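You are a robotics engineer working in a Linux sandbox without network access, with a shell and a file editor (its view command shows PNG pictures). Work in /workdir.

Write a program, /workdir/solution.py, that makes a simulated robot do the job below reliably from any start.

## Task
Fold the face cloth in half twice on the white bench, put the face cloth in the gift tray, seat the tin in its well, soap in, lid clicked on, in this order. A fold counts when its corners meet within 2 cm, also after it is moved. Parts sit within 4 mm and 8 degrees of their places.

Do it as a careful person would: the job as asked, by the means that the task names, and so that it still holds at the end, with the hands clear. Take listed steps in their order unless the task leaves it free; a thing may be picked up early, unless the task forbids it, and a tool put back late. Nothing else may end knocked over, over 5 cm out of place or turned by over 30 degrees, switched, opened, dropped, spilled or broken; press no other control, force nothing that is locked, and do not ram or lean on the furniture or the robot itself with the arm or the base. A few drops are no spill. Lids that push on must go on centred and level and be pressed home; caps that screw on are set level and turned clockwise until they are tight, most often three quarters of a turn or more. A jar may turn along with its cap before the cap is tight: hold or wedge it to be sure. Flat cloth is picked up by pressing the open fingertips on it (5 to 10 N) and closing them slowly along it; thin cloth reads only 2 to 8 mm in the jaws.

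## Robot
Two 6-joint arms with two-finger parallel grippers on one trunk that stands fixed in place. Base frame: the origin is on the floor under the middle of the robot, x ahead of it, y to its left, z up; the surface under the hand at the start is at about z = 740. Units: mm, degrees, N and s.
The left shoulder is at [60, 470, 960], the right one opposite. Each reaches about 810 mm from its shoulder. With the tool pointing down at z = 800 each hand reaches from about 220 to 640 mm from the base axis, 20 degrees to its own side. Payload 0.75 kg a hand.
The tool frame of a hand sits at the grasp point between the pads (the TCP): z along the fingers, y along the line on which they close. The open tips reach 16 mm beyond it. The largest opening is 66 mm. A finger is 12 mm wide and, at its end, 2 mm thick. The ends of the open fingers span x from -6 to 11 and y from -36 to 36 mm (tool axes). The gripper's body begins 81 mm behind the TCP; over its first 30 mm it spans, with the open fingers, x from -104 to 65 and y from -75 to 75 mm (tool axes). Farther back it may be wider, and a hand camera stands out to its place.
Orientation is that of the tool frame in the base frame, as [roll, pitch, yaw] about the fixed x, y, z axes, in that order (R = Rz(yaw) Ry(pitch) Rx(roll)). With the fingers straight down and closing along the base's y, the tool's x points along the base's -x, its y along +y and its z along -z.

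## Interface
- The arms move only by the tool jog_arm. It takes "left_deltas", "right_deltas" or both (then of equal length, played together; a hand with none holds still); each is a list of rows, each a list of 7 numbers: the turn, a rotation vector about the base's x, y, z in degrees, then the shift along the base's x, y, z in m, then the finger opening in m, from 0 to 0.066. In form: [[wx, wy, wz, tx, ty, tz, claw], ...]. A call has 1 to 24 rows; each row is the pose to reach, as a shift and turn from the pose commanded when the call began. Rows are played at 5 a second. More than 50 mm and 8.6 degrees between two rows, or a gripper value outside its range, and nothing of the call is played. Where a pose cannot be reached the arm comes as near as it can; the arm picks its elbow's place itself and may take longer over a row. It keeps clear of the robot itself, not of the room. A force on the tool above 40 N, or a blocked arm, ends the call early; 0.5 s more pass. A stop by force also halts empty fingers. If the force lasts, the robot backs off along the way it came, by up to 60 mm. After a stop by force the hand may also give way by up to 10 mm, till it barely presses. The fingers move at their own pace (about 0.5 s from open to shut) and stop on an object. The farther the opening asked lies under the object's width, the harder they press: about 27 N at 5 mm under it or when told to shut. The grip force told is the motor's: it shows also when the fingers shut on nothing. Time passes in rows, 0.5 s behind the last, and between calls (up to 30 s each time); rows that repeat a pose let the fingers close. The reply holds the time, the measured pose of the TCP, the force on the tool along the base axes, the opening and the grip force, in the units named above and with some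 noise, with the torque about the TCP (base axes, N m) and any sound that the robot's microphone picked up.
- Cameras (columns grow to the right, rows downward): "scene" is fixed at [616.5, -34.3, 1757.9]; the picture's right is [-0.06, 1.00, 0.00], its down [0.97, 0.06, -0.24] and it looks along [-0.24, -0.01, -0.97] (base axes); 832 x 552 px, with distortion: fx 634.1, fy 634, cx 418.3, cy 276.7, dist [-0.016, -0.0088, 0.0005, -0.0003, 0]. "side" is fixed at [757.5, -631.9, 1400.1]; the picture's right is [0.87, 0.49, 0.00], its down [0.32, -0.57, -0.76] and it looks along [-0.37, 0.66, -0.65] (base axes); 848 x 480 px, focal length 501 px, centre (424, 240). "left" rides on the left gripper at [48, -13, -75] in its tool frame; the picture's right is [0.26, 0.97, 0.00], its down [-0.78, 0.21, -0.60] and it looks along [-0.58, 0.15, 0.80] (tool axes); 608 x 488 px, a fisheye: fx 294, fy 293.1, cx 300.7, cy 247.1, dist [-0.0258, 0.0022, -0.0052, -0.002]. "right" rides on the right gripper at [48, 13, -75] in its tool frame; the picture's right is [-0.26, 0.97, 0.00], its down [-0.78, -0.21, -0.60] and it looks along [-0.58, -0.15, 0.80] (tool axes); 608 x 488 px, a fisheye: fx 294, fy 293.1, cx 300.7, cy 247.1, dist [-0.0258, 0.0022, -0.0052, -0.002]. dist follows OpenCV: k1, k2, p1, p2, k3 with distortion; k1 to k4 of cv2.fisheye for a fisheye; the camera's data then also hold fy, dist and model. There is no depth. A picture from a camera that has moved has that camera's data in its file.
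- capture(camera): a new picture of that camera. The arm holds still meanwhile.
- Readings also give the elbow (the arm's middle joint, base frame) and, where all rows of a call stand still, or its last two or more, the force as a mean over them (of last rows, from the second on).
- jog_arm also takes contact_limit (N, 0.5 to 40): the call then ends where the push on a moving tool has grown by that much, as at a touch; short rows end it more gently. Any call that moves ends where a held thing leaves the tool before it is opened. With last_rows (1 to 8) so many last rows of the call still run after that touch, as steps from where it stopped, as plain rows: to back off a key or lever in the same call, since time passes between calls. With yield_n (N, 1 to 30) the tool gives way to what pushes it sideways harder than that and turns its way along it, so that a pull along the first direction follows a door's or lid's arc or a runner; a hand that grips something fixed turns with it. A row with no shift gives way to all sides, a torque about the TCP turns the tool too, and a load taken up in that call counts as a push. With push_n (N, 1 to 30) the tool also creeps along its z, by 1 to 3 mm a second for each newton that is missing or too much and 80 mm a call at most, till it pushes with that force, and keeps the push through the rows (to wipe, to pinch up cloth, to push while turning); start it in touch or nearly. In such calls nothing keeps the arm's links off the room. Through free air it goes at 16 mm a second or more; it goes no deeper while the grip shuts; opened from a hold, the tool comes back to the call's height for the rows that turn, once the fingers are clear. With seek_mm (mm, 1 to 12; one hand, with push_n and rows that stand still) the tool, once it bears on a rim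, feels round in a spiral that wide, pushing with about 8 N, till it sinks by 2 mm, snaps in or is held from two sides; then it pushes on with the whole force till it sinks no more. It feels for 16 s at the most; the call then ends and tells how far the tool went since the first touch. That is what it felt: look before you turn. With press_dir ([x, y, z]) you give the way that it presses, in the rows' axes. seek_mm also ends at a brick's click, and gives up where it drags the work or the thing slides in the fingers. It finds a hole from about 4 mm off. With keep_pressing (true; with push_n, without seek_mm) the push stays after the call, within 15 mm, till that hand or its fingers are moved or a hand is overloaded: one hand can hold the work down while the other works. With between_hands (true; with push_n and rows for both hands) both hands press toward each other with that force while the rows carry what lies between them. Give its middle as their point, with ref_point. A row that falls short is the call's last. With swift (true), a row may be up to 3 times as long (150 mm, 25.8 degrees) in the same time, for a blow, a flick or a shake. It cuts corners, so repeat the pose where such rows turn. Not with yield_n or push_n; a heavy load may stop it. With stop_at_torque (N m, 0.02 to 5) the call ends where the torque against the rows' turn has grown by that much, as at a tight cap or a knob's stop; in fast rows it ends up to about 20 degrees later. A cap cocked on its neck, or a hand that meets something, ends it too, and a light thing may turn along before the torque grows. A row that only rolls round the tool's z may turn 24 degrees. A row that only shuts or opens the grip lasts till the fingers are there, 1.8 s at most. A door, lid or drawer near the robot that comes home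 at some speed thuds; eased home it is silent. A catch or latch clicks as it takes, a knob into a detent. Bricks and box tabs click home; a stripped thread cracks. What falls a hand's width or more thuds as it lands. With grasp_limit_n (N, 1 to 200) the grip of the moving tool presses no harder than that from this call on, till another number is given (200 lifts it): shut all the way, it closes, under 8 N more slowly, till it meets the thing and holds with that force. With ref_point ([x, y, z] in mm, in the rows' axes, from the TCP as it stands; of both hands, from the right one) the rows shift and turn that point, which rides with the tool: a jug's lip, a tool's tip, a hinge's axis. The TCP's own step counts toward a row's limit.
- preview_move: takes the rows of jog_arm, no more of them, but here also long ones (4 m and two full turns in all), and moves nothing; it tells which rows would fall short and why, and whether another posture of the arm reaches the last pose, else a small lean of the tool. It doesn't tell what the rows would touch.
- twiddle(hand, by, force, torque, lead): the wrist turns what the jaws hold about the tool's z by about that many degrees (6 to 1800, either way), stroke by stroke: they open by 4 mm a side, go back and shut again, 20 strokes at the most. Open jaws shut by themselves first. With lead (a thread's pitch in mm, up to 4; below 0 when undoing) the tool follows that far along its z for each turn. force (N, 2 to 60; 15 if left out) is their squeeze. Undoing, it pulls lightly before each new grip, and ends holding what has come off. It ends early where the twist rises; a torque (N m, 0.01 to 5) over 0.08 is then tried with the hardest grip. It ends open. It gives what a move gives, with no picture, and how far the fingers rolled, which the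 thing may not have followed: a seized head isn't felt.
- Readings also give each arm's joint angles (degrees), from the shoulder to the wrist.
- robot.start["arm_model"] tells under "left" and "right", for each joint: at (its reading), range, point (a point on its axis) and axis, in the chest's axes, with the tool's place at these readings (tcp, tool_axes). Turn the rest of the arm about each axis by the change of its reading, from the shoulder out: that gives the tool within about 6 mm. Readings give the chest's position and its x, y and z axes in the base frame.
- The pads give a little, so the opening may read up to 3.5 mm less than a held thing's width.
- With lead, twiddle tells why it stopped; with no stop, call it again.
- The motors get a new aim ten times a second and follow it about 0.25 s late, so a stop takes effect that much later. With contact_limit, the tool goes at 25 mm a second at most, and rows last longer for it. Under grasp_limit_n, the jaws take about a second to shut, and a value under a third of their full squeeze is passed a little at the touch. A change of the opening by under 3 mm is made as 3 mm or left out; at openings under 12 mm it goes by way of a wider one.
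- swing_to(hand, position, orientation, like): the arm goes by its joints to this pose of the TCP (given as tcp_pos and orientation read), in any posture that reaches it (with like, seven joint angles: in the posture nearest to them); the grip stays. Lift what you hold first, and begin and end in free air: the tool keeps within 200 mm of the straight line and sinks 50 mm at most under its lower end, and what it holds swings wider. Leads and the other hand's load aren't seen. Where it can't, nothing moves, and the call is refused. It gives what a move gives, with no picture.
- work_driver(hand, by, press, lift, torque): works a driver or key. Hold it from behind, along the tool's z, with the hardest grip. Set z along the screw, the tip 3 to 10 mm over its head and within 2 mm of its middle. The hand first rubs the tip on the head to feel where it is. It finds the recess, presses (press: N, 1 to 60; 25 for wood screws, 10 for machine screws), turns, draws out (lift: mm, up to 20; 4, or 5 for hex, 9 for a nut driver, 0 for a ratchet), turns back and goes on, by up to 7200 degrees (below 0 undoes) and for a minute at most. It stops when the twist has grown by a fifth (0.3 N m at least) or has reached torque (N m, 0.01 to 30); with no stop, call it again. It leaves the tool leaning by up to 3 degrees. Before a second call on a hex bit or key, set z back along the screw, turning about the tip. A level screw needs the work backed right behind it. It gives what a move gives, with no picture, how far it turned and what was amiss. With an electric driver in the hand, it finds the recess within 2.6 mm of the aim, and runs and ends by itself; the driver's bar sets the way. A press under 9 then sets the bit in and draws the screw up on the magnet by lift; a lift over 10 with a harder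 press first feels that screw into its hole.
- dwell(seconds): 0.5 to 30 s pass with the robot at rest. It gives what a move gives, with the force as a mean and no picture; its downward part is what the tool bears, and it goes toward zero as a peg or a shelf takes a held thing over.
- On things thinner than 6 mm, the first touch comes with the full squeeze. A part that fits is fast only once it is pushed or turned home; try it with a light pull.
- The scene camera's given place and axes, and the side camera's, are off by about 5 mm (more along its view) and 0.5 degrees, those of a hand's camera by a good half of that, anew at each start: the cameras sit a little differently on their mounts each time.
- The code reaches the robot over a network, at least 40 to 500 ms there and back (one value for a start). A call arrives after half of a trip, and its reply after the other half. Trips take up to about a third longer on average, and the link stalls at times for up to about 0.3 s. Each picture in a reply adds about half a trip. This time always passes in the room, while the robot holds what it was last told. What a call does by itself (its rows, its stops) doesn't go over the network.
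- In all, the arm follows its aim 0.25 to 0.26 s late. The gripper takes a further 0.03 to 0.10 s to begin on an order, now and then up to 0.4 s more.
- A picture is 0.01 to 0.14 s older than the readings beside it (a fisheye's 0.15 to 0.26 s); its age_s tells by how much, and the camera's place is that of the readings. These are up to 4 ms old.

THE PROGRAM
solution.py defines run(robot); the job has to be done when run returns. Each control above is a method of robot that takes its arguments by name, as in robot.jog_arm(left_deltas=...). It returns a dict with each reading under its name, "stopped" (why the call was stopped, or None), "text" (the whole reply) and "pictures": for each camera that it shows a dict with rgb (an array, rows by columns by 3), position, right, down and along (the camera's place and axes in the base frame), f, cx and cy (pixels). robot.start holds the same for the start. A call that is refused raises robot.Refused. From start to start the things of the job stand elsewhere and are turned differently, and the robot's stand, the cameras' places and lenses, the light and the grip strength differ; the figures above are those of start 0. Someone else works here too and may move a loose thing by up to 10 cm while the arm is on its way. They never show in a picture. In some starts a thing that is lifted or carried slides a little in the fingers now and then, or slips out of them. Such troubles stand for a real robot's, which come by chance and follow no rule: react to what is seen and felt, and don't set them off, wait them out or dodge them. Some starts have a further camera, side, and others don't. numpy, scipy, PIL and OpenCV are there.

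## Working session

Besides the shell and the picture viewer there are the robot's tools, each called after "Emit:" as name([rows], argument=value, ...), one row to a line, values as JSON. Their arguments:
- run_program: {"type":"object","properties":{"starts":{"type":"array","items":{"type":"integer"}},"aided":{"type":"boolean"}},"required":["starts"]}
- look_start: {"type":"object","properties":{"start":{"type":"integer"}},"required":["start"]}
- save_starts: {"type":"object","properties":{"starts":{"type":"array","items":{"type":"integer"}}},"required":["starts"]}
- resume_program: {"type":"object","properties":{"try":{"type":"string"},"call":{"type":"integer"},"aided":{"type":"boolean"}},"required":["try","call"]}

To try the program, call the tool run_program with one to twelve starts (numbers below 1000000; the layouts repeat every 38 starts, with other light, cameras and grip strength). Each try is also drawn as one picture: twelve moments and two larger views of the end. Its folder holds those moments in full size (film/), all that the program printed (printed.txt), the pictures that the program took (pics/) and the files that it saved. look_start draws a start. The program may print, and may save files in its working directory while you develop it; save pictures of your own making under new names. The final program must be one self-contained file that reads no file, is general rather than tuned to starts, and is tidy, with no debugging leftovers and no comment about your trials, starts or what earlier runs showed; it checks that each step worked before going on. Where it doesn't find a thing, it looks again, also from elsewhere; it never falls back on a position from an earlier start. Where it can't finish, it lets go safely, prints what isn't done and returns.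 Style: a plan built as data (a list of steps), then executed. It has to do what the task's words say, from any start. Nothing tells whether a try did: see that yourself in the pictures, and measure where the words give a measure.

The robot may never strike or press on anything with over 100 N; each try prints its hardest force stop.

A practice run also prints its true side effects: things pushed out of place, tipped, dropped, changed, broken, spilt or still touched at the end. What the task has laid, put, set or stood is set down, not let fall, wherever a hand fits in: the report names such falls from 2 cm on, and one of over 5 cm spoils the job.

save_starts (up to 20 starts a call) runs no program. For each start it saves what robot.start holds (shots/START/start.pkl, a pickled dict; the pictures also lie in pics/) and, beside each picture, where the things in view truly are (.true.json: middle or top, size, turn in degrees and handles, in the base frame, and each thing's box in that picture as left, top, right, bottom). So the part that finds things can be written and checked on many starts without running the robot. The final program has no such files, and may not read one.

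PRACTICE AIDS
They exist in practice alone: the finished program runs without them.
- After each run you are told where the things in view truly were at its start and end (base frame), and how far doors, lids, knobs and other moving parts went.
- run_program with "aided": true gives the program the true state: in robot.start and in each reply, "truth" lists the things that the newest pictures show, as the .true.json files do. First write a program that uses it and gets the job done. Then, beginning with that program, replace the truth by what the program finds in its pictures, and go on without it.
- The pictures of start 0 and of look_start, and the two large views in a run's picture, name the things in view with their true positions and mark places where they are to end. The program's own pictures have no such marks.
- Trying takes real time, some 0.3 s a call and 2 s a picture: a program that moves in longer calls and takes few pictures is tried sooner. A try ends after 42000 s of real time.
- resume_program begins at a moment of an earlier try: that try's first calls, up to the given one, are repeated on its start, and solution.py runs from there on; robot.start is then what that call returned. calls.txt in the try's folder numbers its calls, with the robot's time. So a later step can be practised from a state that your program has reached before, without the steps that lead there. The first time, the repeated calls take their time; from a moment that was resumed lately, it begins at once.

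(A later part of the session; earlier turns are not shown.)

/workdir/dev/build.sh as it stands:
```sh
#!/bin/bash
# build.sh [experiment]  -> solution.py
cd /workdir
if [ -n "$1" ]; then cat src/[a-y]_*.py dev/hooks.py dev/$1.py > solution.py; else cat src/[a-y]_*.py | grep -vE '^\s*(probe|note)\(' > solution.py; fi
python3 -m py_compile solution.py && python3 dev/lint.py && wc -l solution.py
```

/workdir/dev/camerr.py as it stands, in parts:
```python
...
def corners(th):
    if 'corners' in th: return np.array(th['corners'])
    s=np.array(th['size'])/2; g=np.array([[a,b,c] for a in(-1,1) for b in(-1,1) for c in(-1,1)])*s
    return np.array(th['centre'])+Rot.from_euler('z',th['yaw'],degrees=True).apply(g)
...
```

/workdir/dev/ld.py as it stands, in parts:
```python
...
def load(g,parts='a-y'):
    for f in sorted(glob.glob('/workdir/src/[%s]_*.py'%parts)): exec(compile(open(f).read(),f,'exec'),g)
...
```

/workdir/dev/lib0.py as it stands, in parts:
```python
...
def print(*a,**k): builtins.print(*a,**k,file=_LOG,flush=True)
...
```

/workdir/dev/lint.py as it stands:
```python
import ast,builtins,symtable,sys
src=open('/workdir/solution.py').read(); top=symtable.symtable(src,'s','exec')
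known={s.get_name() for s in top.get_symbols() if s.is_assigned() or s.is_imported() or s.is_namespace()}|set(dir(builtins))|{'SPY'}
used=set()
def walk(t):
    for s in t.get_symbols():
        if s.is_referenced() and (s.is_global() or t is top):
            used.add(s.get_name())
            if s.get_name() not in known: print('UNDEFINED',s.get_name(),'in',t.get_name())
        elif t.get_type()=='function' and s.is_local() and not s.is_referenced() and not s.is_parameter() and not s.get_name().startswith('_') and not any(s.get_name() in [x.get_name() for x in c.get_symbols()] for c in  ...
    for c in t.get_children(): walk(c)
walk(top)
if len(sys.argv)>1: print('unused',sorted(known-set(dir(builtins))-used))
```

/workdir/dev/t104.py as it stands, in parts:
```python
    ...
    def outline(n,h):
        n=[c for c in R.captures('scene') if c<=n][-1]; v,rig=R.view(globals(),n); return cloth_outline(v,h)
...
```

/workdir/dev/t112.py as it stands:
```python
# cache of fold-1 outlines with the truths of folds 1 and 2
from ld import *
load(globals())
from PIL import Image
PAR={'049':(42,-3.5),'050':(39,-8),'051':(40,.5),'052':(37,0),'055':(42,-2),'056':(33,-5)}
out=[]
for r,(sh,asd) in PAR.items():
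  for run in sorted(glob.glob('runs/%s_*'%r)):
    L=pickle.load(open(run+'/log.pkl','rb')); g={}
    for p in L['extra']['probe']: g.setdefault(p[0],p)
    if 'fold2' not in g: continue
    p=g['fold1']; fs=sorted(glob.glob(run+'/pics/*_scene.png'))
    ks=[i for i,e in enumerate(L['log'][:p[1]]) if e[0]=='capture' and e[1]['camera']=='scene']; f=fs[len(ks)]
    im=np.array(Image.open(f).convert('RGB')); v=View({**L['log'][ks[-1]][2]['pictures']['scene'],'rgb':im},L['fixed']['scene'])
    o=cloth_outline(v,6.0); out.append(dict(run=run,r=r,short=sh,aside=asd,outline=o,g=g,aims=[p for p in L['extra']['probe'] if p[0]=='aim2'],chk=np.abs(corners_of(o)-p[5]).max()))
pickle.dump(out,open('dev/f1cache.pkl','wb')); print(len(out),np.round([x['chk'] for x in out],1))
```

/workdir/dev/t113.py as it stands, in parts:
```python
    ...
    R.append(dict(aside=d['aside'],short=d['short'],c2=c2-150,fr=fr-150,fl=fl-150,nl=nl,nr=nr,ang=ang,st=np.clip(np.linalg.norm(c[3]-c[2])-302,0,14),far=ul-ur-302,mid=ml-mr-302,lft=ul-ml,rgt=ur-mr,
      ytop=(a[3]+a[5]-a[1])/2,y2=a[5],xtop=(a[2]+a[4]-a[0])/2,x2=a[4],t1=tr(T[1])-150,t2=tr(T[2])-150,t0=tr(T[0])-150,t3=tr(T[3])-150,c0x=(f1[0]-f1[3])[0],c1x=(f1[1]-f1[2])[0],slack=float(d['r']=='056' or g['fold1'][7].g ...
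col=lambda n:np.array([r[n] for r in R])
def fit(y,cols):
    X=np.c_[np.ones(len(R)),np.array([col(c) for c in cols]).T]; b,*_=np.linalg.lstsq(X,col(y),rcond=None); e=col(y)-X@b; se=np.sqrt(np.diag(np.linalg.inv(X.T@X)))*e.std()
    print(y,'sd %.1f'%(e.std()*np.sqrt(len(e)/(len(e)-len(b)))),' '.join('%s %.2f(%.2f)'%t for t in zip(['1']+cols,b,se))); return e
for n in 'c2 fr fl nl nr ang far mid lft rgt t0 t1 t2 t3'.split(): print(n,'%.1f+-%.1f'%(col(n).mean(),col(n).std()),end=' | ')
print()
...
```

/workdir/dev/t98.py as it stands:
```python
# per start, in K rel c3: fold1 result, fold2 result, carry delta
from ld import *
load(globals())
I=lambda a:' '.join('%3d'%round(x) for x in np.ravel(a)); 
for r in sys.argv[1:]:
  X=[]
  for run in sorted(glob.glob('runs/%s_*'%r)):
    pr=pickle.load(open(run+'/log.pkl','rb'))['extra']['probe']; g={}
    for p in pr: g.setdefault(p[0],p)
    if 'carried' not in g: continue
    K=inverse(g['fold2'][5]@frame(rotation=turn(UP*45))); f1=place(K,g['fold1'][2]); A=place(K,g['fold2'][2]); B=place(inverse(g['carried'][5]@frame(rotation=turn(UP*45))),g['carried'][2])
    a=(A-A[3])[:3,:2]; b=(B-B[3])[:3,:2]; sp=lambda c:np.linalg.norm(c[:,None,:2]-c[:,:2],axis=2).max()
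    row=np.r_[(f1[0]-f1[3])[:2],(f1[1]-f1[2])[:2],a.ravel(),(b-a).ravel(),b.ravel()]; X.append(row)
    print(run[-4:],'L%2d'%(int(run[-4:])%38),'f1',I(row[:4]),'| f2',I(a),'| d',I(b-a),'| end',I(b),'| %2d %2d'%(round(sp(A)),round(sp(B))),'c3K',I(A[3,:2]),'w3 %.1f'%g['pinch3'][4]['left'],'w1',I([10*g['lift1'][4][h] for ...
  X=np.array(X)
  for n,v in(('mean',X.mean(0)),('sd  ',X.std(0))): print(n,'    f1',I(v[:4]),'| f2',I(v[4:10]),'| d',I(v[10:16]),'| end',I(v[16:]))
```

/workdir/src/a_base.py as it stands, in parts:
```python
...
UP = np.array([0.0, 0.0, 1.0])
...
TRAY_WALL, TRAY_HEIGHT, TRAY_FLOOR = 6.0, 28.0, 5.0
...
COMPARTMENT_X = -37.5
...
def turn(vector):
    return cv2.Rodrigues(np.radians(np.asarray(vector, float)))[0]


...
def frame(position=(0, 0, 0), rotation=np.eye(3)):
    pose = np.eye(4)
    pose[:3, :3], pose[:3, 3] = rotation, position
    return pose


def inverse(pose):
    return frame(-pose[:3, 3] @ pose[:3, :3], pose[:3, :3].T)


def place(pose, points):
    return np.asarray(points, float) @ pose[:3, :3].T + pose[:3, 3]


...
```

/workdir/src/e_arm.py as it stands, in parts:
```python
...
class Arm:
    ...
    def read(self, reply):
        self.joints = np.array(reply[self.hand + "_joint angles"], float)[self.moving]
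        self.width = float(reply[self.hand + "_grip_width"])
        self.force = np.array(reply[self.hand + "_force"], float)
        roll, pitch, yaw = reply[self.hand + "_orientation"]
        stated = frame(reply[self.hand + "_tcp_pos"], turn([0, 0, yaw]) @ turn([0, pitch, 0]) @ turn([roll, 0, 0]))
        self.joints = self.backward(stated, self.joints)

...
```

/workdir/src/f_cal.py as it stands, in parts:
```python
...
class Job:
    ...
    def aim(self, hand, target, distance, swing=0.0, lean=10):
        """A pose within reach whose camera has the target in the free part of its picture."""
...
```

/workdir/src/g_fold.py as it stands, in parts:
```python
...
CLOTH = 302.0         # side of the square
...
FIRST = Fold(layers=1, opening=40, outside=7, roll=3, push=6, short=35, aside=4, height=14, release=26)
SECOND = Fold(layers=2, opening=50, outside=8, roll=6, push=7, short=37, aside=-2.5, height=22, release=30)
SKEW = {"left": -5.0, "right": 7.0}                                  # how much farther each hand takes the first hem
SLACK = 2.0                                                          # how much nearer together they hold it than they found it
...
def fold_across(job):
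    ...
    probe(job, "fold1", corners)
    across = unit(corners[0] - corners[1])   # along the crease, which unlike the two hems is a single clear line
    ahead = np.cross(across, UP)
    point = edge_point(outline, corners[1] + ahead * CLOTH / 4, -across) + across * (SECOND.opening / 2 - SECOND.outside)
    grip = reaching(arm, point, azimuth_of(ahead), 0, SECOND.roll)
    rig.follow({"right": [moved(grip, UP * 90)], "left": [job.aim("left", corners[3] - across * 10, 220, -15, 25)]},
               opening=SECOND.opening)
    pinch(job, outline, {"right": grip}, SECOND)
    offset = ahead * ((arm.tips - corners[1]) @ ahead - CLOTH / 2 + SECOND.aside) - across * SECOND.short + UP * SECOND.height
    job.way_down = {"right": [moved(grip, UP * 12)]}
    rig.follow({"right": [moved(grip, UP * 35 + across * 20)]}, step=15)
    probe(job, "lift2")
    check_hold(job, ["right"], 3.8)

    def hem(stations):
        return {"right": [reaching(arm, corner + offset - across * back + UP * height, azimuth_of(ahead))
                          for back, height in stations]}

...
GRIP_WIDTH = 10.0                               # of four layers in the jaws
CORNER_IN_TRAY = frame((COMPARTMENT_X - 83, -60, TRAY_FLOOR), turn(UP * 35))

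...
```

```bash
cd /workdir; cp src/g_fold.py dev/g_fold_057.py; python3 dev/t98.py 057; python3 dev/t97.py 049,051,057 055,056,057 1; python3 dev/t101.py 057 2>&1 | tail -14
```

```text
2432 L 0 f1   2  -9 -10   2 | f2   2  -5   0  -4  10  -1 | d  -6   4  -8   9  -8  14 | end  -4  -1  -8   5   2  13 | 10 15 c3K  -3   2 w3 9.1 w1  38  40
2436 L 4 f1   3  -9  -8   4 | f2   2  -7   3   0  12  -1 | d  -1   7  -3   4  -3  10 | end   1   0   0   4   9   9 | 12 12 c3K  -4   2 w3 9.6 w1  56  40
2437 L 5 f1   1  -4 -11   3 | f2   1  -2  -6  -5  -2  -7 | d  -5   2   0  -2  -2   4 | end  -4   0  -6  -7  -5  -3 |  8  9 c3K   0   3 w3 9.9 w1  42  42
2438 L 6 f1   1  -5  -8   2 | f2   2  -4  -5  -4   7  -1 | d  -3   3   1  -1   0   2 | end  -2  -1  -4  -5   7   1 | 12 12 c3K   0   3 w3 9.4 w1  51  38
2441 L 9 f1   0 -10  -7   3 | f2   1  -8   1  -2  13  -2 | d  -3   7  -2   4  -1   9 | end  -2  -1  -1   2  12   7 | 13 16 c3K  -5   1 w3 9.6 w1  41  55
2443 L11 f1  -3 -10 -12   8 | f2  -2  -6  -7  -5  -3  -9 | d   1   7   2  -2  -1   3 | end  -1   1  -5  -7  -3  -5 |  9  9 c3K  -1   2 w3 9.9 w1  41  41
2446 L14 f1   1  -6  -7   8 | f2   1  -4   1   2  11  -3 | d  -2   5  -3   3  -3  10 | end  -1   1  -2   5   8   7 | 11 11 c3K  -6   1 w3 9.4 w1  54  40
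2447 L15 f1   6  -3  -7   3 | f2   6  -2 -12  -6  -1  -5 | d  -4   5   0   3   0   7 | end   2   2 -13  -3  -1   2 | 19 16 c3K   4   7 w3 10.2 w1  61  41
2448 L16 f1   0  -6  -5   7 | f2  -1  -4  -9  -2   4  -3 | d   4   6   2   5   1   5 | end   4   1  -7   4   6   2 | 13 13 c3K   0   2 w3 9.8 w1  41  53
2451 L19 f1   2 -10 -13   7 | f2   1  -6  -4   1   1  -4 | d  -2   7  -8  10 -10  17 | end  -1   1 -13  12  -9  13 |  9 17 c3K  -2  -1 w3 9.4 w1  41  60
2452 L20 f1  -8  -7 -15  11 | f2  -7  -5 -17  -6 -13 -14 | d   0   1   3   0   3   2 | end  -6  -4 -14  -6 -10 -12 | 19 16 c3K   4   5 w3 9.3 w1  56  41
2454 L22 f1  -1  -7 -10   7 | f2  -1  -4  -6  -5   2  -8 | d  -1   3   2  -1   2   3 | end  -2  -1  -5  -5   4  -5 |  9  8 c3K   1   2 w3 9.2 w1  57  55
mean     f1   0  -7  -9   5 | f2   0  -5  -5  -3   3  -5 | d  -2   5  -1   3  -2   7 | end  -1   0  -6   0   1   2
sd       f1   3   2   3   3 | f2   3   2   6   3   7   4 | d   3   2   4   4   4   5 | end   3   2   4   6   7   7
folds  -4.9   0.2  -2.8  -5.9   9.3  -4.7
folds  -6.5  -1.3  -3.5   1.2   6.1  -1.5
folds   0.3  -4.8  -5.2  -2.8   3.4  -4.8
sd      2.4   2.7   4.1   3.6   5.2   4.3
delta  -2.0   4.9  -2.0   4.2  -1.8   8.3 sd   2.6   3.4   3.2   3.8   3.3   4.2
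now after>20 3.3%  before>20 0.3%
w 0.3 hem x, c0 y, c1 y, top x, top y  -3.4   1.6   2.0  -1.5  -2.4 after>20 1.6%  before>20 0.6%
w 1 hem x, c0 y, c1 y, top x, top y  -3.4   2.5   1.5  -1.5  -1.3 after>20 1.8%  before>20 0.4%
2432 start 101   3  13 hang   9  17 -62 down 105   9  14 tip  45  -2  14 end  99   6  14 in tray  -6   2 -65 -62
2436 start 101   1  12 hang   8  13 -61 down 104   1  14 tip  44  -4  14 end  97  -2  13 in tray  -2  -6 -72 -71
2437 start 100   0  13 hang  11  13 -56 down 100   4  15 tip  46  -3  13 end  92   0  14 in tray  -8  -7 -79 -65
2438 start 101   0  13 hang  11  12 -62 down 100  -1  14 tip  46  -1  13 end  90  -6  14 in tray  -6 -13 -83 -68
2441 start 101  -1  13 hang  10   9 -63 down 103  -4  14 tip  44  -3  13 end  97  -7  14 in tray   1 -10 -69 -74
2443 start 100  -5  13 hang   9   7 -63 down 101  -4  13 tip  42  -3  13 end  94  -6  12 in tray  -2 -11 -82 -66
2446 start  98   0  12 hang   9  11 -58 down 101   3  14 tip  47  -3  13 end  94   0  14 in tray  -5  -6 -73 -72
2447 start  98   4  13 hang  12  17 -57 down 103   3  16 tip  45  -3  14 end  97   1  14 in tray  -4  -3 -76 -61
2448 start 100   1  13 hang  16   7 -61 down 103  -2  15 tip  44  -3  13 end  95  -6  14 in tray  -2 -10 -80 -65
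2451 start 101  -1  13 hang  11   6 -61 down 104   5  15 tip  44  -3  14 end  99   3  14 in tray  -3   0 -67 -58
2452 start  98  -1  13 hang  13   4 -62 down 104   5  14 tip  45   1  13 end  96   6  12 in tray  -7   0 -84 -55
2454 start 102   0  13 hang   8  12 -61 down 102   1  15 tip  44  -4  13 end  96  -1  14 in tray  -4  -6 -76 -67
```

View /workdir/runs/057_start2447/film.png

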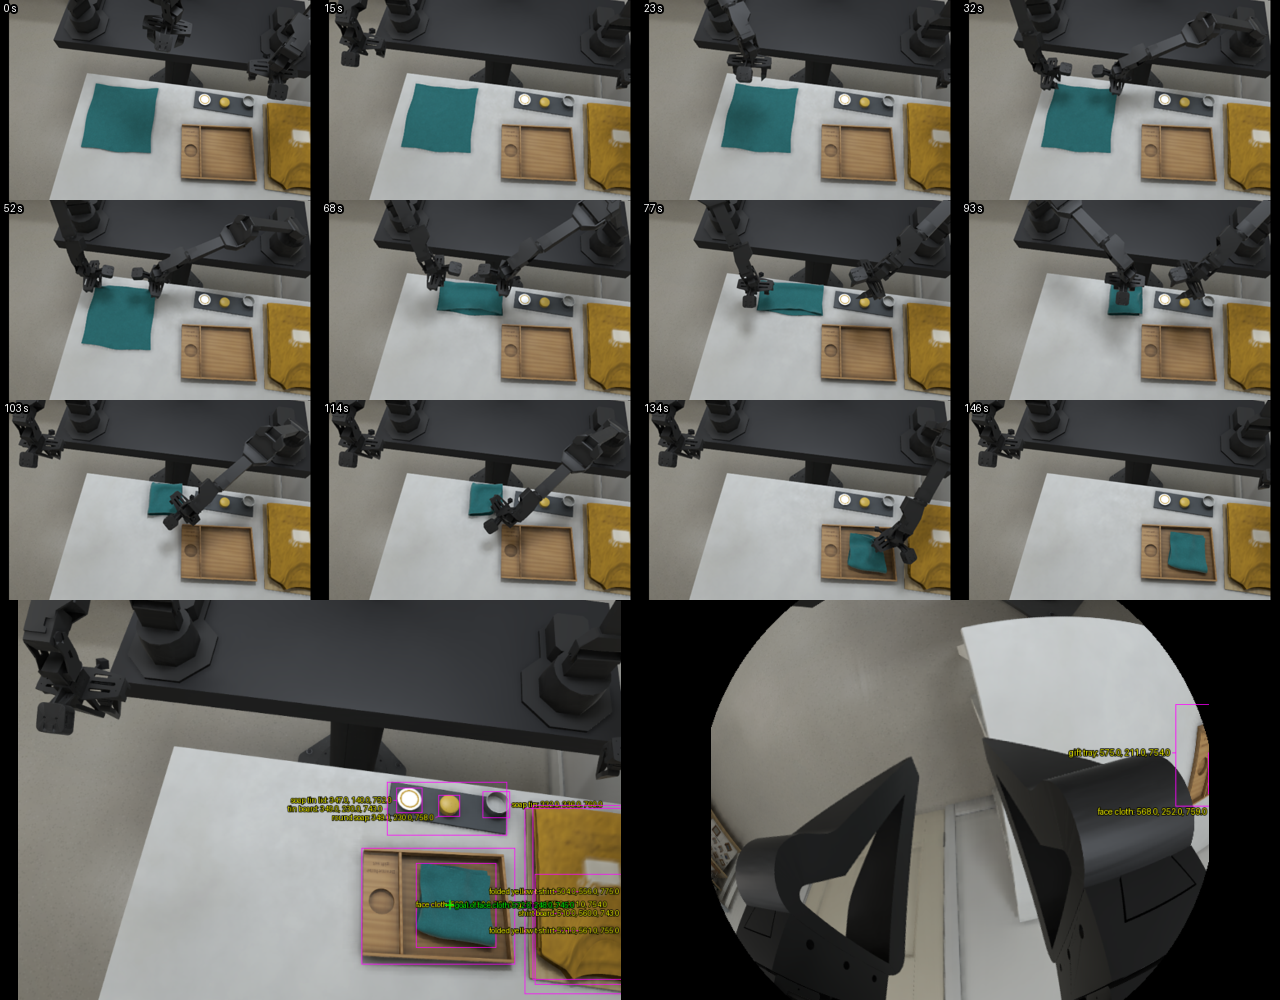

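```bash
cd /workdir; sed -i "s/'056':(33,-5)}/'056':(33,-5),'057':(37,-2.5)}/" dev/t112.py; python3 dev/t112.py >/dev/null; python3 - <<'EOF'
s=open('/workdir/dev/t113.py').read()
s=s[:s.index("for n in 'c2 fr")]
s=s.replace("slack=float(d['r']=='056'","eff=d['short']+(0.7*np.clip(np.linalg.norm(c[3]-c[2])-302,0,14)+0 if d['r']!='057' else -1.3),c2e=(c2-150 if d['r']!='057' else 1),ptp=np.ptp(u[w>100])-302,all=np.ptp(u)-302,lay=int(d['run'][-4:])%38,slack=float(d['r']>='056'")
s+='''
for r in R: r['ptp+']=max(r['ptp'],0); r['c0x-']=min(r['c0x'],0); r['lft+']=max(r['lft']-3,0)
for cols in(['eff','slack'],['eff','slack','ptp'],['eff','slack','ptp+'],['eff','slack','far'],['eff','slack','lft'],['eff','slack','lft+'],['eff','slack','c0x'],['eff','slack','c0x-'],['eff','slack','ptp+','c2e'],['eff','slack','ptp+','c2e','w'],['eff','slack','ptp+','c2e','nl','fl','fr','rgt','mid']): fit('xtop',cols)
fit('c0x',['ptp']); fit('c0x',['lft'])
e=fit('xtop',['eff','slack','ptp+','c2e'])
for l in sorted(set(col('lay'))): print(l,np.round(e[col('lay')==l]),'c0x',np.round(col('c0x')[col('lay')==l]))
for n,r in zip(N,R):
    if n[:3]=='057': print(n,' '.join('%s %.1f'%(k,r[k]) for k in('xtop','c0x','c1x','ptp','lft','w')))
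'''
open('/workdir/dev/t114.py','w').write(s)
EOF
python3 dev/t114.py
```

```text
xtop sd 4.5 1 -29.10(6.89) eff 0.74(0.16) slack 2.17(1.50)
xtop sd 4.2 1 -33.23(6.57) eff 0.88(0.15) slack 0.88(1.45) ptp -0.52(0.15)
xtop sd 4.2 1 -36.20(6.83) eff 0.96(0.16) slack 2.02(1.41) ptp+ -0.64(0.19)
xtop sd 4.2 1 -33.65(6.56) eff 0.89(0.15) slack 0.89(1.44) far -0.53(0.15)
xtop sd 4.2 1 -37.16(7.00) eff 1.02(0.17) slack 2.72(1.43) lft -0.76(0.24)
xtop sd 4.3 1 -36.70(7.11) eff 0.97(0.17) slack 2.47(1.43) lft+ -0.88(0.31)
xtop sd 4.1 1 -28.58(6.27) eff 0.81(0.14) slack -0.68(1.52) c0x 0.50(0.12)
xtop sd 4.0 1 -33.49(6.24) eff 0.95(0.15) slack 0.27(1.40) c0x- 0.66(0.15)
xtop sd 4.1 1 -36.43(6.63) eff 1.00(0.16) slack 1.41(1.39) ptp+ -0.81(0.20) c2e -0.36(0.16)
xtop sd 4.1 1 -42.93(7.92) eff 0.94(0.16) slack 0.85(1.43) ptp+ -0.77(0.20) c2e -0.35(0.15) w 1.44(0.99)
xtop sd 4.1 1 -40.49(7.16) eff 1.18(0.19) slack 3.21(1.64) ptp+ -1.19(0.32) c2e -0.45(0.18) nl -0.08(0.32) fl -0.11(0.25) fr -0.19(0.42) rgt 0.06(0.45) mid 0.74(0.31)
c0x sd 2.5 1 -2.02(0.31) ptp -1.12(0.07)
c0x sd 3.8 1 1.59(0.92) lft -1.29(0.18)
xtop sd 4.1 1 -36.43(6.63) eff 1.00(0.16) slack 1.41(1.39) ptp+ -0.81(0.20) c2e -0.36(0.16)
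0 [-1.  1.  3.  6.  2.  4.] c0x [-8. -1. -5. -4. -4.  2.]
1 [-0.  3. -2. -0.  2.  3.] c0x [-7. -4. -9. -7. -8.  1.]
2 [ 0. -1.  3.  4.  2. -2.] c0x [-7. -6. -7. -7.  3. -3.]
3 [1. 2. 3. 4. 4. 4.] c0x [-5. -1. -3. -4.  8.  2.]
4 [-1.  6.] c0x [-8.  3.]
5 [-3. -5.] c0x [-5.  1.]
6 [-0. -0.] c0x [-6.  1.]
7 [ 1. -7. -4.  4. -2.  2.] c0x [ -4.  -1.  -9. -14.  -6.  -4.]
8 [-0. -8. -1.  4.  3. -5.] c0x [-7. -8. -9. -8. -8. -3.]
9 [6. 6.] c0x [-3.  0.]
10 [ 3. -2.  6.  3.  1. 10.] c0x [ -7. -11.  -4. -11.   3.  -8.]
11 [-0. -4.] c0x [-9. -3.]
14 [5.] c0x [1.]
15 [-10.] c0x [6.]
16 [-2.] c0x [0.]
17 [-7.  4. -5.  1.  1.] c0x [-5. -2. -2.  5.  0.]
18 [-3.  2. -8.  0. -1.] c0x [-8. -8. -6. -4. -5.]
19 [-2.] c0x [2.]
20 [ -1.  -3.  -2.  -4. -13.  -5.] c0x [-15. -15. -11. -13. -10.  -8.]
21 [-6. -2. -0.  2.  1.] c0x [-8. -9. -7.  1. -4.]
22 [-2.] c0x [-1.]
37 [-1.  3.  1. -3.  3.] c0x [-4. -7. -4.  8. -2.]
0572432 xtop 4.0 c0x 1.8 c1x -9.9 ptp -3.2 lft 5.0 w 6.1
0572436 xtop 6.6 c0x 2.7 c1x -7.8 ptp -2.7 lft 1.9 w 6.5
0572437 xtop -4.6 c0x 0.9 c1x -10.9 ptp -1.6 lft 4.6 w 6.2
0572438 xtop -0.0 c0x 0.7 c1x -7.9 ptp -3.7 lft 3.5 w 6.2
0572441 xtop 6.2 c0x 0.2 c1x -6.8 ptp -2.4 lft 3.0 w 6.2
0572443 xtop -3.8 c0x -2.7 c1x -12.5 ptp -2.3 lft 2.7 w 5.8
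0572446 xtop 5.6 c0x 0.6 c1x -7.5 ptp -2.3 lft 1.1 w 5.8
0572447 xtop -9.8 c0x 5.8 c1x -6.8 ptp -3.3 lft 3.8 w 6.5
0572448 xtop -2.0 c0x 0.3 c1x -5.4 ptp -1.3 lft 6.9 w 6.0
0572451 xtop -1.7 c0x 2.2 c1x -13.0 ptp -4.0 lft 4.5 w 6.4
0572452 xtop -11.7 c0x -7.7 c1x -14.5 ptp 8.1 lft 7.2 w 5.7
0572454 xtop -1.7 c0x -1.4 c1x -9.7 ptp -1.5 lft 4.0 w 6.3
```

```bash
cd /workdir; cat > dev/t115.py <<'EOF'
from ld import *
load(globals())
D=pickle.load(open('dev/f1cache.pkl','rb')); R=[]; N=[]
for d in D:
    g=d['g']; K=inverse(g['fold2'][5]@frame(rotation=turn(UP*45))); A=place(K,g['fold2'][2]); a=(A-A[3])[:3,:2].ravel(); f1=place(K,g['fold1'][2])
    if np.abs(a).max()>40: continue
    dn=place(K,g['down2'][2]); tip=place(K,g['down2'][3]['right'])-dn[3]
    l2=place(K,g['lift2'][2]); t2=place(K,g['lift2'][3]['right']); aim=d['aims'][-1]; seen=place(K,aim[5][0])-dn[3]; gap=K[:3,:3]@aim[5][1]
    P=g['down2'][8]['right'] if len(g['down2'])>8 else np.eye(4); z=K[:3,:3]@P[:3,2]
    R.append(dict(short=d['short'],xtop=(a[2]+a[4])/2,tx=tip[0],tz=tip[2],seen=seen[0],gap=gap[0],n=len(d['aims']),w=g['lift2'][4]['right'],c0x=(f1[0]-f1[3])[0],c1x=(f1[1]-f1[2])[0],
      reach=np.linalg.norm((g['lift2'][3]['right']-[60,-470,0])[:2]),lx=(l2[1:3,0].mean()-t2[0]),l1=l2[1,0]-t2[0],l2=l2[2,0]-t2[0],lz=l2[1:3,2].mean()-t2[2],drift=l2[3,0]-f1[3,0],slide=A[3,0]-dn[3,0],zx=z[0]*57,zy=z[1]*57,d1=dn[1,0]-dn[3,0]-tip[0],d2=dn[2,0]-dn[3,0]-tip[0],z1=dn[1,2],z2=dn[2,2],slack=float(d['r']>='056' or g['fold1'][7].get('slack',0)>0))); N.append(d['run'][5:8]+d['run'][-4:])
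col=lambda n:np.array([r[n] for r in R])
def fit(y,cols):
    X=np.c_[np.ones(len(R)),np.array([col(c) for c in cols]).T]; b,*_=np.linalg.lstsq(X,col(y),rcond=None); e=col(y)-X@b; se=np.sqrt(np.diag(np.linalg.inv(X.T@X)))*e.std()
    print(y,'sd %.1f'%(e.std()*np.sqrt(len(e)/(len(e)-len(b)))),' '.join('%s %.2f(%.2f)'%t for t in zip(['1']+cols,b,se))); return e
for c in [[]]+[[k] for k in R[0] if k not in('xtop','tx')]: fit('xtop',['tx']+c)
fit('tx',['short','seen','gap']); 
print(' '*8,' '.join('%5s'%k for k in R[0]))
for n,r in zip(N,R):
    if n[:3]=='057': print(n+' ',' '.join('%5.1f'%x for x in r.values()))
EOF
python3 dev/t115.py
```

```text
xtop sd 5.3 1 -25.17(5.81) tx 0.60(0.14)
xtop sd 5.0 1 -40.79(7.15) tx 0.21(0.17) short 0.83(0.25)
xtop sd 5.2 1 -8.52(10.16) tx 0.58(0.13) tz -1.00(0.50)
xtop sd 5.2 1 -22.69(6.11) tx 0.54(0.14) seen 0.26(0.21)
xtop sd 5.2 1 -25.56(5.73) tx 0.60(0.13) gap -0.45(0.30)
xtop sd 5.2 1 -35.84(7.85) tx 0.56(0.13) n 5.92(3.01)
xtop sd 4.9 1 -51.34(9.28) tx 0.61(0.13) w 4.04(1.16)
xtop sd 4.4 1 -28.12(4.88) tx 0.73(0.12) c0x 0.60(0.10)
xtop sd 4.9 1 -18.71(5.64) tx 0.55(0.13) c1x 0.50(0.13)
xtop sd 5.2 1 -10.56(9.47) tx 0.60(0.13) reach -0.04(0.02)
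xtop sd 5.2 1 -32.51(7.42) tx 0.61(0.14) lx 0.23(0.14)
xtop sd 5.2 1 -29.80(6.39) tx 0.60(0.13) l1 0.19(0.12)
xtop sd 5.2 1 -33.29(8.71) tx 0.61(0.14) l2 0.20(0.16)
xtop sd 5.2 1 -23.92(5.85) tx 0.63(0.14) lz -0.16(0.13)
xtop sd 5.2 1 -13.77(7.85) tx 0.59(0.13) drift -0.69(0.33)
xtop sd 5.3 1 -25.12(5.80) tx 0.60(0.14) slide -0.22(0.49)
xtop sd 5.2 1 -26.64(5.81) tx 0.61(0.14) zx 4.29(2.85)
xtop sd 5.3 1 -25.06(5.80) tx 0.59(0.14) zy -1.75(2.99)
xtop sd 4.8 1 -19.75(5.36) tx 0.65(0.12) d1 0.24(0.05)
xtop sd 5.3 1 -26.32(6.30) tx 0.60(0.14) d2 0.04(0.09)
xtop sd 5.1 1 -16.53(6.85) tx 0.62(0.13) z1 -0.22(0.10)
xtop sd 4.6 1 -41.86(6.01) tx 0.59(0.12) z2 0.37(0.07)
xtop sd 5.3 1 -27.58(6.17) tx 0.64(0.14) slack 1.36(1.24)
tx sd 2.9 1 4.14(4.24) short 0.98(0.11) seen 0.43(0.11) gap -0.31(0.17)
         short  xtop    tx    tz  seen   gap     n     w   c0x   c1x reach    lx    l1    l2    lz drift slide    zx    zy    d1    d2    z1    z2 slack
0572432   37.0   4.9  44.2  16.1   2.6  -3.7   2.0   6.1   1.8  -9.9 371.1  22.5  13.1  31.9  22.9  16.0   0.0   0.4  -0.1 -31.4  17.5  46.0  53.0   1.0
0572436   37.0   7.5  41.7  16.1   2.3  -1.7   2.0   6.5   2.7  -7.8 391.1  28.2  20.4  36.0  15.3  15.1   0.0   0.3   0.1 -30.9  22.8  39.0  54.0   1.0
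0572437   37.0  -4.2  38.9  16.8   0.8  -1.1   2.0   6.2   0.9 -10.9 429.4  28.1  18.8  37.4  18.5  14.1   0.0   0.1  -0.1 -33.1  27.6  42.0  53.0   1.0
0572438   37.0   0.9  36.1  15.7   1.7   0.6   2.0   6.2   0.7  -7.9 358.1  26.3  17.5  35.1  21.8  16.1   1.0   0.0   0.3 -32.6  20.2  41.0  53.0   1.0
0572441   37.0   6.9  42.2  15.8   5.6  -4.7   3.0   6.2   0.2  -6.8 390.5  26.5  19.2  33.7  21.6  15.2   0.9   0.4  -0.1 -30.8  23.8  43.0  49.0   1.0
0572443   37.0  -5.0  40.1  18.3   3.7  -0.5   2.0   5.8  -2.7 -12.5 374.6  30.8  21.5  40.1  13.6  15.2   0.9  -0.1   0.2 -31.7  24.1  45.0  32.0   1.0
0572446   37.0   6.0  46.4  14.5   9.5  -5.7   3.0   5.8   0.6  -7.5 436.9  24.8  17.8  31.9  26.3  17.2   1.9   0.4   0.7 -31.5  20.0  45.0  46.0   1.0
0572447   37.0  -6.9  37.9  15.2   3.0   0.5   2.0   6.5   5.8  -6.8 388.3  27.4  19.6  35.1  20.9  16.1   1.0   0.2   0.2 -35.7  17.4  45.0  48.0   1.0
0572448   37.0  -2.4  43.2  15.0   4.0  -2.1   2.0   6.0   0.3  -5.4 380.6  29.6  24.3  35.0  20.3  17.0   0.0   0.6  -0.1 -38.8  17.6  45.0  53.0   1.0
0572451   37.0  -1.4  43.1  16.2   3.2  -0.7   2.0   6.4   2.2 -13.0 370.4  22.7  12.0  33.3  25.0  17.0   0.0   0.5  -0.0 -31.7  24.7  48.0  50.0   1.0
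0572452   37.0 -15.1  45.1  18.0   3.6  -1.6   2.0   5.7  -7.7 -14.5 395.0  23.0  17.1  28.9  20.4  17.9  -0.0  -0.1   0.1 -39.8  11.4  47.0  33.0   1.0
0572454   37.0  -2.3  42.3  15.1   4.2  -2.6   2.0   6.3  -1.4  -9.7 394.5  29.8  21.7  37.9  19.4  17.1   3.9   0.3  -0.0 -36.8  26.6  42.0  50.0   1.0
```

```bash
cd /workdir; python3 - <<'EOF'
p='src/g_fold.py'; s=open(p).read()
def rep(a,b):
    global s
    assert s.count(a)==1,a
    s=s.replace(a,b)
rep("push=7, short=37, aside=-2.5,","push=7, short=37.5, aside=-3,")
rep('''SKEW = {"left": -5.0,''','''SKEW = {"left": -4.0,''')
rep("frame((COMPARTMENT_X - 83, -60, TRAY_FLOOR)","frame((COMPARTMENT_X - 80, -55, TRAY_FLOOR)")
rep('''    offset = ahead * ((arm.tips - corners[1]) @ ahead - CLOTH / 2 + SECOND.aside) - across * SECOND.short + UP * SECOND.height
''','''    hems = outline[(outline - corners[1]) @ ahead > CLOTH / 3]
    stagger = np.clip(np.ptp(hems @ across) - CLOTH + 1, 0, 14)   # the top layer hides so much of the goal
    offset = (ahead * ((arm.tips - corners[1]) @ ahead - CLOTH / 2 + SECOND.aside) - across * (SECOND.short + 0.7 * stagger)
              + UP * SECOND.height)
''')
open(p,'w').write(s)
EOF
dev/build.sh && python3 dev/m11.py 2>&1 | tail -5; echo; sed -n 1,400p src/h_pack.py
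```

```text
1711 solution.py
0:425,22  1:425,-42 [(61, 'left', 0, 1, -38, 13, [491.0, 254.0, 769.0])] 2:425,50  3:425,22  4:426,50  5:474,50  6:430,6  7:436,-18  8:436,14 [(61, 'left', 0, 1, -37, 12, [529.0, 270.0, 780.0])] 9:425,50  10:432,6  11:426,10  12:425,50  13:425,50  14:474,86  15:425,50 [(61, 'left', 0, 1, -38, 13, [523.0, 291.0, 776.0])] 16:426,22  17:425,-38 [(61, 'left', 0, 1, -38, 13, [494.0, 254.0, 770.0])] 18:488,50  19:426,-2  20:425,34 [(61, 'left', 0, 1, -39, 13, [514.0, 273.0, 780.0])] 21:425,50  22:434,50  23:430,14  24:428,30  25:425,6  26:425,50  27:425,10  28:436,50  29:428,-6  30:425,50  31:425,50  32:436,50  33:425,50  34:425,10  35:478,34  36:434,14  37:440,-58  


# ---------------------------------------------------------------- packing the tin

CARRY_HEIGHT = 46.0   # of a part's foot above the bench


def righting(pose):
    """The least turn that stands the pose's z axis upright."""
    return turn(unit(np.cross(pose[:3, 2], UP) + 1e-12) * tilt_of(pose))


def lean_of(pose):
    return 180 - tilt_of(pose)


def facing(pose):
    return azimuth_of(pose[:3, 1]) - 90


def hull_of(part, pose):
    ring = circle(part.radius + 1.5, 1.0, count=12).points
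    return place(pose, np.vstack([ring, ring - UP * (part.height + 2)]))


def well_point(job, height):
    return level(place(job.tray, (WELL_X, 0, 0)), BENCH + height)


def well_azimuth(job):
    """The way the left hand faces at the well."""
    square = azimuth_of(job.tray[:3, 0]) + 90
    return square + np.clip(wrapped(job.rig.left.toward(well_point(job, 0)) - square), -45, 45)


def grasp_pose(arm, part, pose, azimuth, lean):
    """The hand tilts with the part. Where it cannot, it only rolls with it."""
    tilt, ahead = -turn_vector(righting(pose)), heading(azimuth)
    tilted, rolled = (frame(pose[:3, 3], turn(each)) @ tool_pose(-UP * part.depth, azimuth, lean, point=FINGERTIPS)
                      for each in (tilt, ahead * (tilt @ ahead)))
    return tilted if arm.reaches(tilted) and lean_of(tilted) < max(lean + 5, 42) else rolled


def holding(held, top, azimuth):
    """The tool pose that has the held part upright with its top at this point."""
    rotation = righting(held)
    rotation = turn(UP * (azimuth - facing(rotation))) @ rotation
    return frame(top - rotation @ held[:3, 3], rotation)


def best_azimuth(job, part, pose, lean, obstacles):
    """The way to face a part that suits the arm's joints and leaves the fingers room."""
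    arm = job.rig.left

    def merit(swing):
        grasp = grasp_pose(arm, part, pose, arm.toward(pose[:3, 3]) + swing, lean)
        fingers = place(grasp, [(5, side * 37, z) for side in (-1, 1) for z in (16, 0)])
        room = np.linalg.norm(obstacles[:, None, :2] - fingers[:, :2], axis=2).min()
        return min(arm.margin([moved(grasp, UP * 90), grasp]), 18) + 2 * min(room, 14) - abs(swing) / 15

    return arm.toward(pose[:3, 3]) + max(range(-100, 101, 20), key=merit)


def lean_for(job, spot):
    """The least lean with which the left hand reaches the well and, if a moderate lean will do, the spot."""
    arm = job.rig.left
    at_well = arm.least_lean(lambda lean: [tool_pose(well_point(job, height), well_azimuth(job), lean, point=FINGERTIPS)
                                           for height in (15, 90)], 15)
    at_spot = (lean for lean in range(at_well, 34) if arm.reaches(tool_pose(spot + UP * 85, arm.toward(spot), lean, point=FINGERTIPS)))
    return 3 + next(at_spot, at_well)


def likely_spots(job, part, scene):
    """Where the part may be: where it was let go, where the scene camera sees its like, and what a look along the bench shows."""
    if part.name in job.let_go_at:
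        yield level(job.let_go_at.pop(part.name), BENCH + part.height + 3)
    for spot in spots(scene, part, Chart(BENCH + part.height + 3, 2.0), 5, 40):
        yield spot
    for y in np.arange(-140, 281, 140) + job.tray[1, 3]:
        target = np.array([job.near_edge + 90, y, BENCH + part.height + 3])
        job.rig.follow({"left": [job.aim("left", target, 190)]}, step=44, opening=OPEN, hold=2)
        yield from spots(job.rig.look("left"), part, Chart.around(target, 170, 1.5), 2, 40)


def spot_part(job, part):
    """Finds a part from afar and makes sure of it from above. Returns its pose and the hand's azimuth and lean for it."""
    rig, arm = job.rig, job.rig.left
    job.park()
    scene = rig.look("scene")
    update_tray(job, scene)
    others = [spot for each in (SOAP, LID) if each is not part
              for spot in spots(scene, each, Chart(BENCH + each.height + 3, 2.0), 1)]
    walls = place(job.tray, np.vstack([edge.points for edge in tray_edges(UP)[5:]]))
    obstacles = np.vstack([walls] + [circle(LID.radius, 0).points + spot for spot in others])
    for spot in likely_spots(job, part, scene):
        note("spot", spot)
        if spot[0] < job.near_edge or part is TIN and any(np.linalg.norm((spot - other)[:2]) < 25 for other in others):
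            continue
        lean = lean_for(job, spot)
        above = moved(grasp_pose(arm, part, frame(spot), best_azimuth(job, part, frame(spot), lean, obstacles), lean), UP * 85)
        if arm.margin([above]) < -20:
            continue
        rig.follow({"left": [above]}, step=44, opening=OPEN, hold=2)
        fit = find_part(rig.look("left"), part, spot, 60, (0, 10, 20, 30) if over_tray(job, spot, 30) else (0,))
        probe(job, "spot", (part.name, fit))
        if fit:
            return fit.pose, best_azimuth(job, part, fit.pose, lean, obstacles), lean
    raise Trouble("the %s was not found" % part.name)


def fetch(job, part):
    """Picks a part up with the lean that the hand needs at the well. Returns its pose in the tool frame."""
    rig, arm = job.rig, job.rig.left
    pose, azimuth, lean = spot_part(job, part)
    grasp = grasp_pose(arm, part, pose, azimuth, lean)
    if arm.margin([moved(grasp, UP * 65), grasp]) < -20:
        raise Trouble("the %s is out of reach" % part.name)
    rig.follow({"left": [moved(grasp, UP * 65)]})
    for _ in range(3):
        rig.settle("left", moved(grasp, pose[:3, 2] * (part.depth + 9)), within=1.5, tries=3)
        fit = fit_part(rig.look("left"), part, pose, 0.7)
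        probe(job, "hover", (part.name, fit))
        if fit.support < 0.5:
            raise Trouble("the %s has moved" % part.name)
        pose, before = fit.pose, pose
        grasp = grasp_pose(arm, part, pose, azimuth, lean)
        if np.linalg.norm(pose[:3, 3] - before[:3, 3]) < 2.5:
            break
    rig.follow({"left": [grasp]}, step=6, hold=1)
    rig.grip(["left"], 0, grasp_limit_n=part.squeeze)
    probe(job, "gripped", (part.name, Fit(pose, 1, 1)))
    if not holds(arm, part):
        raise Trouble("the %s was missed" % part.name)
    held = inverse(arm.pose) @ pose
    job.way_down = {"left": [moved(grasp, UP * CARRY_HEIGHT), grasp]}
    if abs(lean_of(inverse(pose) @ grasp) - lean) > 4:
        lay_aside(job, part, held)
        raise Trouble("the %s lay askew and has been set down" % part.name)
    return held


def lay_aside(job, part, held):
    """Sets a part down just as it is held, on the free bench, where it comes to stand upright."""
    rig, arm = job.rig, job.rig.left
    spot, top = job.free_spot, place(arm.pose, held[:3, 3])
    above_bench = hull_of(part, arm.pose @ held)[:, 2].min() - BENCH
    down = nudged(arm.pose, np.r_[level(spot - top, -above_bench), UP * (arm.toward(spot) - facing(arm.pose))], top)
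    lifted = moved(arm.pose, UP * max(22, CARRY_HEIGHT - above_bench))
    rig.follow({"left": [lifted, moved(down, UP * CARRY_HEIGHT), down]}, step=14, hold=2)
    job.way_down, job.let_go_at[part.name] = {}, spot


def holds(arm, part):
    return abs(arm.width + 1 - 2 * part.radius) < 5


def in_hand(job, view, part, held):
    """Where the part now sits in the fingers. The view is masked where the part covers it."""
    arm = job.rig.left
    for doubt in (0.6, 1.8):
        fit = fit_part(view, part, arm.pose @ held, doubt)
        probe(job, "held", (part.name, fit))
        if fit.support > 0.6 and holds(arm, part):
            view.hide(hull_of(part, fit.pose))
            return inverse(arm.pose) @ fit.pose
    raise Trouble("the %s has slipped" % part.name)


def sight_mouth(job, view, part):
    """The middle of the mouth that the part goes to, from a close view, or None if the tray is not where it was."""
    tray = fit_tray([view], job.tray, [4, 4, 1.5, 0.5, 0.5, 1.5], well_point(job, BLOCK_HEIGHT))
    mouth = fit_shape([view], part.mouth_edges, tray.pose @ frame((WELL_X, 0, part.mouth)), [0.7, 0.7, 0.3, 0.01, 0.01, 0.01], (5, 3, 2))
    probe(job, "well", (tray, mouth))
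    if tray.support < 0.6 or mouth.support < 0.5:
        return None
    job.tray = upright(tray.pose)
    return mouth.pose[:3, 3]


def above_well(job, part, held):
    pose = holding(held, well_point(job, max(part.mouth + 24, CARRY_HEIGHT) + part.height), well_azimuth(job))
    if not job.rig.left.reaches(pose, -6):
        raise Trouble("the well is out of reach with this hold")
    return pose


def beside_well(job, part, held):
    point = place(job.tray, (WELL_X - 20, -TRAY_HALF[1] - 40, 0))
    return holding(held, level(point, BENCH + CARRY_HEIGHT + part.height), well_azimuth(job))


def foot_of(job, part, held):
    return job.rig.left.pose @ held @ frame(-UP * part.height)


def bring_to_well(job, part, held):
    """Lifts the part and carries it round the cloth."""
    rig, arm = job.rig, job.rig.left
    top = place(arm.pose, held[:3, 3])
    lifted = holding(held, level(top, max(BENCH + CARRY_HEIGHT + part.height, top[2] + 22)), facing(arm.pose))
    rig.follow({"left": [lifted]}, step=14, hold=1)
    detour = [] if over_tray(job, top) else [beside_well(job, part, held)]
    rig.follow({"left": detour + [above_well(job, part, held)]}, step=26, hold=2)


def centre(job, part, held):
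    """Centres the part just above the mouth. Returns the hold and the mouth's middle, or None for it if the tray has moved."""
    rig = job.rig
    view = rig.look("left")
    held = in_hand(job, view, part, held)
    mouth = sight_mouth(job, view, part)
    for tolerance in () if mouth is None else (0.75, 0.9, 1.3, 2.2):
        rig.settle("left", holding(held, mouth + UP * (part.height + 5), well_azimuth(job)), within=tolerance)
        view = rig.look("left")
        held = in_hand(job, view, part, held)
        tray = fit_shape([view], tray_edges, job.tray, [2, 2, 1.5, 0.5, 0.5, 0.5], (8, 5, 3, 2), mouth)
        foot = foot_of(job, part, held)
        note("miss", foot[:3, 3] - mouth, tilt_of(foot), "tray", tray.support, place(tray.pose, (WELL_X, 0, part.mouth)) - mouth)
        if tray.support < 0.55 or np.linalg.norm(place(tray.pose, (WELL_X, 0, part.mouth)) - mouth) > 3.5:
            break
        if np.hypot(*(foot[:2, 3] - mouth[:2])) < tolerance and tilt_of(foot) < 2.5:
            return held, mouth
    return held, None


def lower(job, part, held, mouth, depth):
    """Takes the part's foot this deep past the mouth, and returns how deep it got."""
    job.rig.sink("left", foot_of(job, part, held)[2, 3] - mouth[2] + depth)
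    note("short", foot_of(job, part, held)[2, 3] - mouth[2] + depth)
    return mouth[2] - foot_of(job, part, held)[2, 3]


def feel_in(job, part, held, mouth):
    """Feels for the way in where the part has landed on the rim, and returns how deep it got."""
    arm = job.rig.left
    direction = unit(-UP - 0.13 * heading(arm.toward(mouth)))
    job.rig.grip(["left"], 0, 6, push_n=5, press_dir=direction.tolist(), seek_mm=3.5)
    note("sought", mouth[2] - foot_of(job, part, held)[2, 3])
    return mouth[2] - foot_of(job, part, held)[2, 3]


def put_in(job, part, enter):
    """Fetches a part and lets it go once enter(held, mouth) has got it in."""
    rig, arm, held = job.rig, job.rig.left, fetch(job, part)
    try:
        bring_to_well(job, part, held)
        for _ in range(6):
            held, mouth = centre(job, part, held)
            if mouth is not None and enter(held, mouth):
                break
            rig.follow({"left": [moved(arm.pose, UP * 22)]}, step=5, hold=1)
            if mouth is None:
                rig.follow({"left": [beside_well(job, part, held)]}, step=26, hold=1)
                update_tray(job, rig.look("scene"))
            rig.follow({"left": [above_well(job, part, held)]}, step=26, hold=2)
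        else:
            raise Trouble("the %s does not go in" % part.name)
    finally:
        job.let_go_at[part.name] = place(arm.pose, held[:3, 3])
    job.way_down = {}
    rig.grip(["left"], min(2 * part.radius + 7, OPEN), 3)
    probe(job, "opened", (part.name, None))
    rig.follow({"left": [moved(arm.pose, UP * 22)]}, step=7)


def view_well(job):
    """A close view of the well, and the pose that the top of the seated tin has in it."""
    rig = job.rig
    for _ in range(3):
        rig.follow({"left": [reaching(rig.left, well_point(job, 80), well_azimuth(job), 20)]}, opening=OPEN, hold=2)
        view = rig.look("left")
        tray = fit_tray([view], job.tray, [4, 4, 1.5, 0.5, 0.5, 1.5], well_point(job, BLOCK_HEIGHT))
        if tray.support > 0.55:
            return view, tray.pose @ frame((WELL_X, 0, TIN_TOP))
        job.park()
        update_tray(job, rig.look("scene"))
    raise Trouble("the well was not found")


def rim_in_place(view, seat):
    rim = fit_shape([view], rim_edges, seat, [1, 1, 2, 2, 2, 0.01], (6, 4, 3, 2))
    note("rim", rim.support, rim.pose[:3, 3] - seat[:3, 3], tilt_of(rim.pose))
    return rim.support > 0.6 and np.linalg.norm(rim.pose[:3, 3] - seat[:3, 3]) < 3.5 and tilt_of(rim.pose) < 5


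def lid_on_tin(job):
    """The lid's pose, and how much higher it is than when clicked on. None where it has not gone over the tin's rim."""
    view, seat = view_well(job)
    home = place(seat, UP * LID_RISE)
    fit = find_part(view, LID, home, 20, (0, 7))
    probe(job, "seated", ("lid", fit))
    if fit is None:
        return None
    job.let_go_at[LID.name] = fit.pose[:3, 3]
    off = place(fit.pose, -UP * LID.height) - (home - UP * LID.height)
    note("lid", off, tilt_of(fit.pose))
    return (fit.pose, off[2]) if np.hypot(*off[:2]) < 4.2 and off[2] < 6 else None


def seat_tin(job):
    def enter(held, mouth):
        return lower(job, TIN, held, mouth, BLOCK_HEIGHT - TRAY_FLOOR + 1) > 6.5 or feel_in(job, TIN, held, mouth) > 6.5
    put_in(job, TIN, enter)


def tin_is_seated(job):
    return rim_in_place(*view_well(job))


def add_soap(job):
    """Sinks the soap into the tin until the fingertips are just above the rim."""
    def enter(held, mouth):
        return lower(job, SOAP, held, mouth, job.rig.left.tips[2] - foot_of(job, SOAP, held)[2, 3] - 3) > 4
    put_in(job, SOAP, enter)


def soap_is_in(job):
    view, seat = view_well(job)
    found = spots(view, SOAP, Chart.around(seat[:3, 3], 60, 1.0), 1)
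    return rim_in_place(view, seat) and any(np.linalg.norm(spot - seat[:3, 3]) < 8 for spot in found)


def set_lid(job):
    def enter(held, mouth):
        return lower(job, LID, held, mouth, 5.5) > 2.8 or feel_in(job, LID, held, mouth) > 4.5
    job.rig.sounds = ""
    put_in(job, LID, enter)


def lid_is_set(job):
    return lid_on_tin(job) is not None


def click_lid(job):
    """Presses on the middle of the lid, harder and harder until it snaps. A lid that lies askew is only nudged level."""
    rig, arm = job.rig, job.rig.left
    found = lid_on_tin(job)
    if found is None:
        raise Undone("the lid is not on the tin")
    lid = found[0]
    uphill = level(lid[2, :3], 0)
    touch = reaching(arm, place(lid, 45 * uphill) + UP * 5, well_azimuth(job), 12)
    rig.grip(["left"], 0, grasp_limit_n=200)
    rig.settle("left", touch, within=1.5)
    rig.follow({"left": [moved(touch, -UP * 6)]}, step=2)
    for force in (19, 26, 32) if tilt_of(lid) < 5 else (8,):
        rig.press("left", force, [0] * 12)
        note("press", force, rig.sounds)
        if "snap" in rig.sounds:
            break
    rig.press("left", 1, [0] * 8)
    rig.follow({"left": [moved(arm.pose, UP * 25)]}, step=7)


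def lid_has_clicked(job):
    found = lid_on_tin(job)
    return found is not None and "snap" in job.rig.sounds and tilt_of(found[0]) < 5 and found[1] < 2.5
```

```bash
cd /workdir; cp solution.py dev/sol_058.py; cp src/g_fold.py dev/g_fold_058.py; grep -cE "probe|note\(|truth|open\(" solution.py
```

```text
0
```

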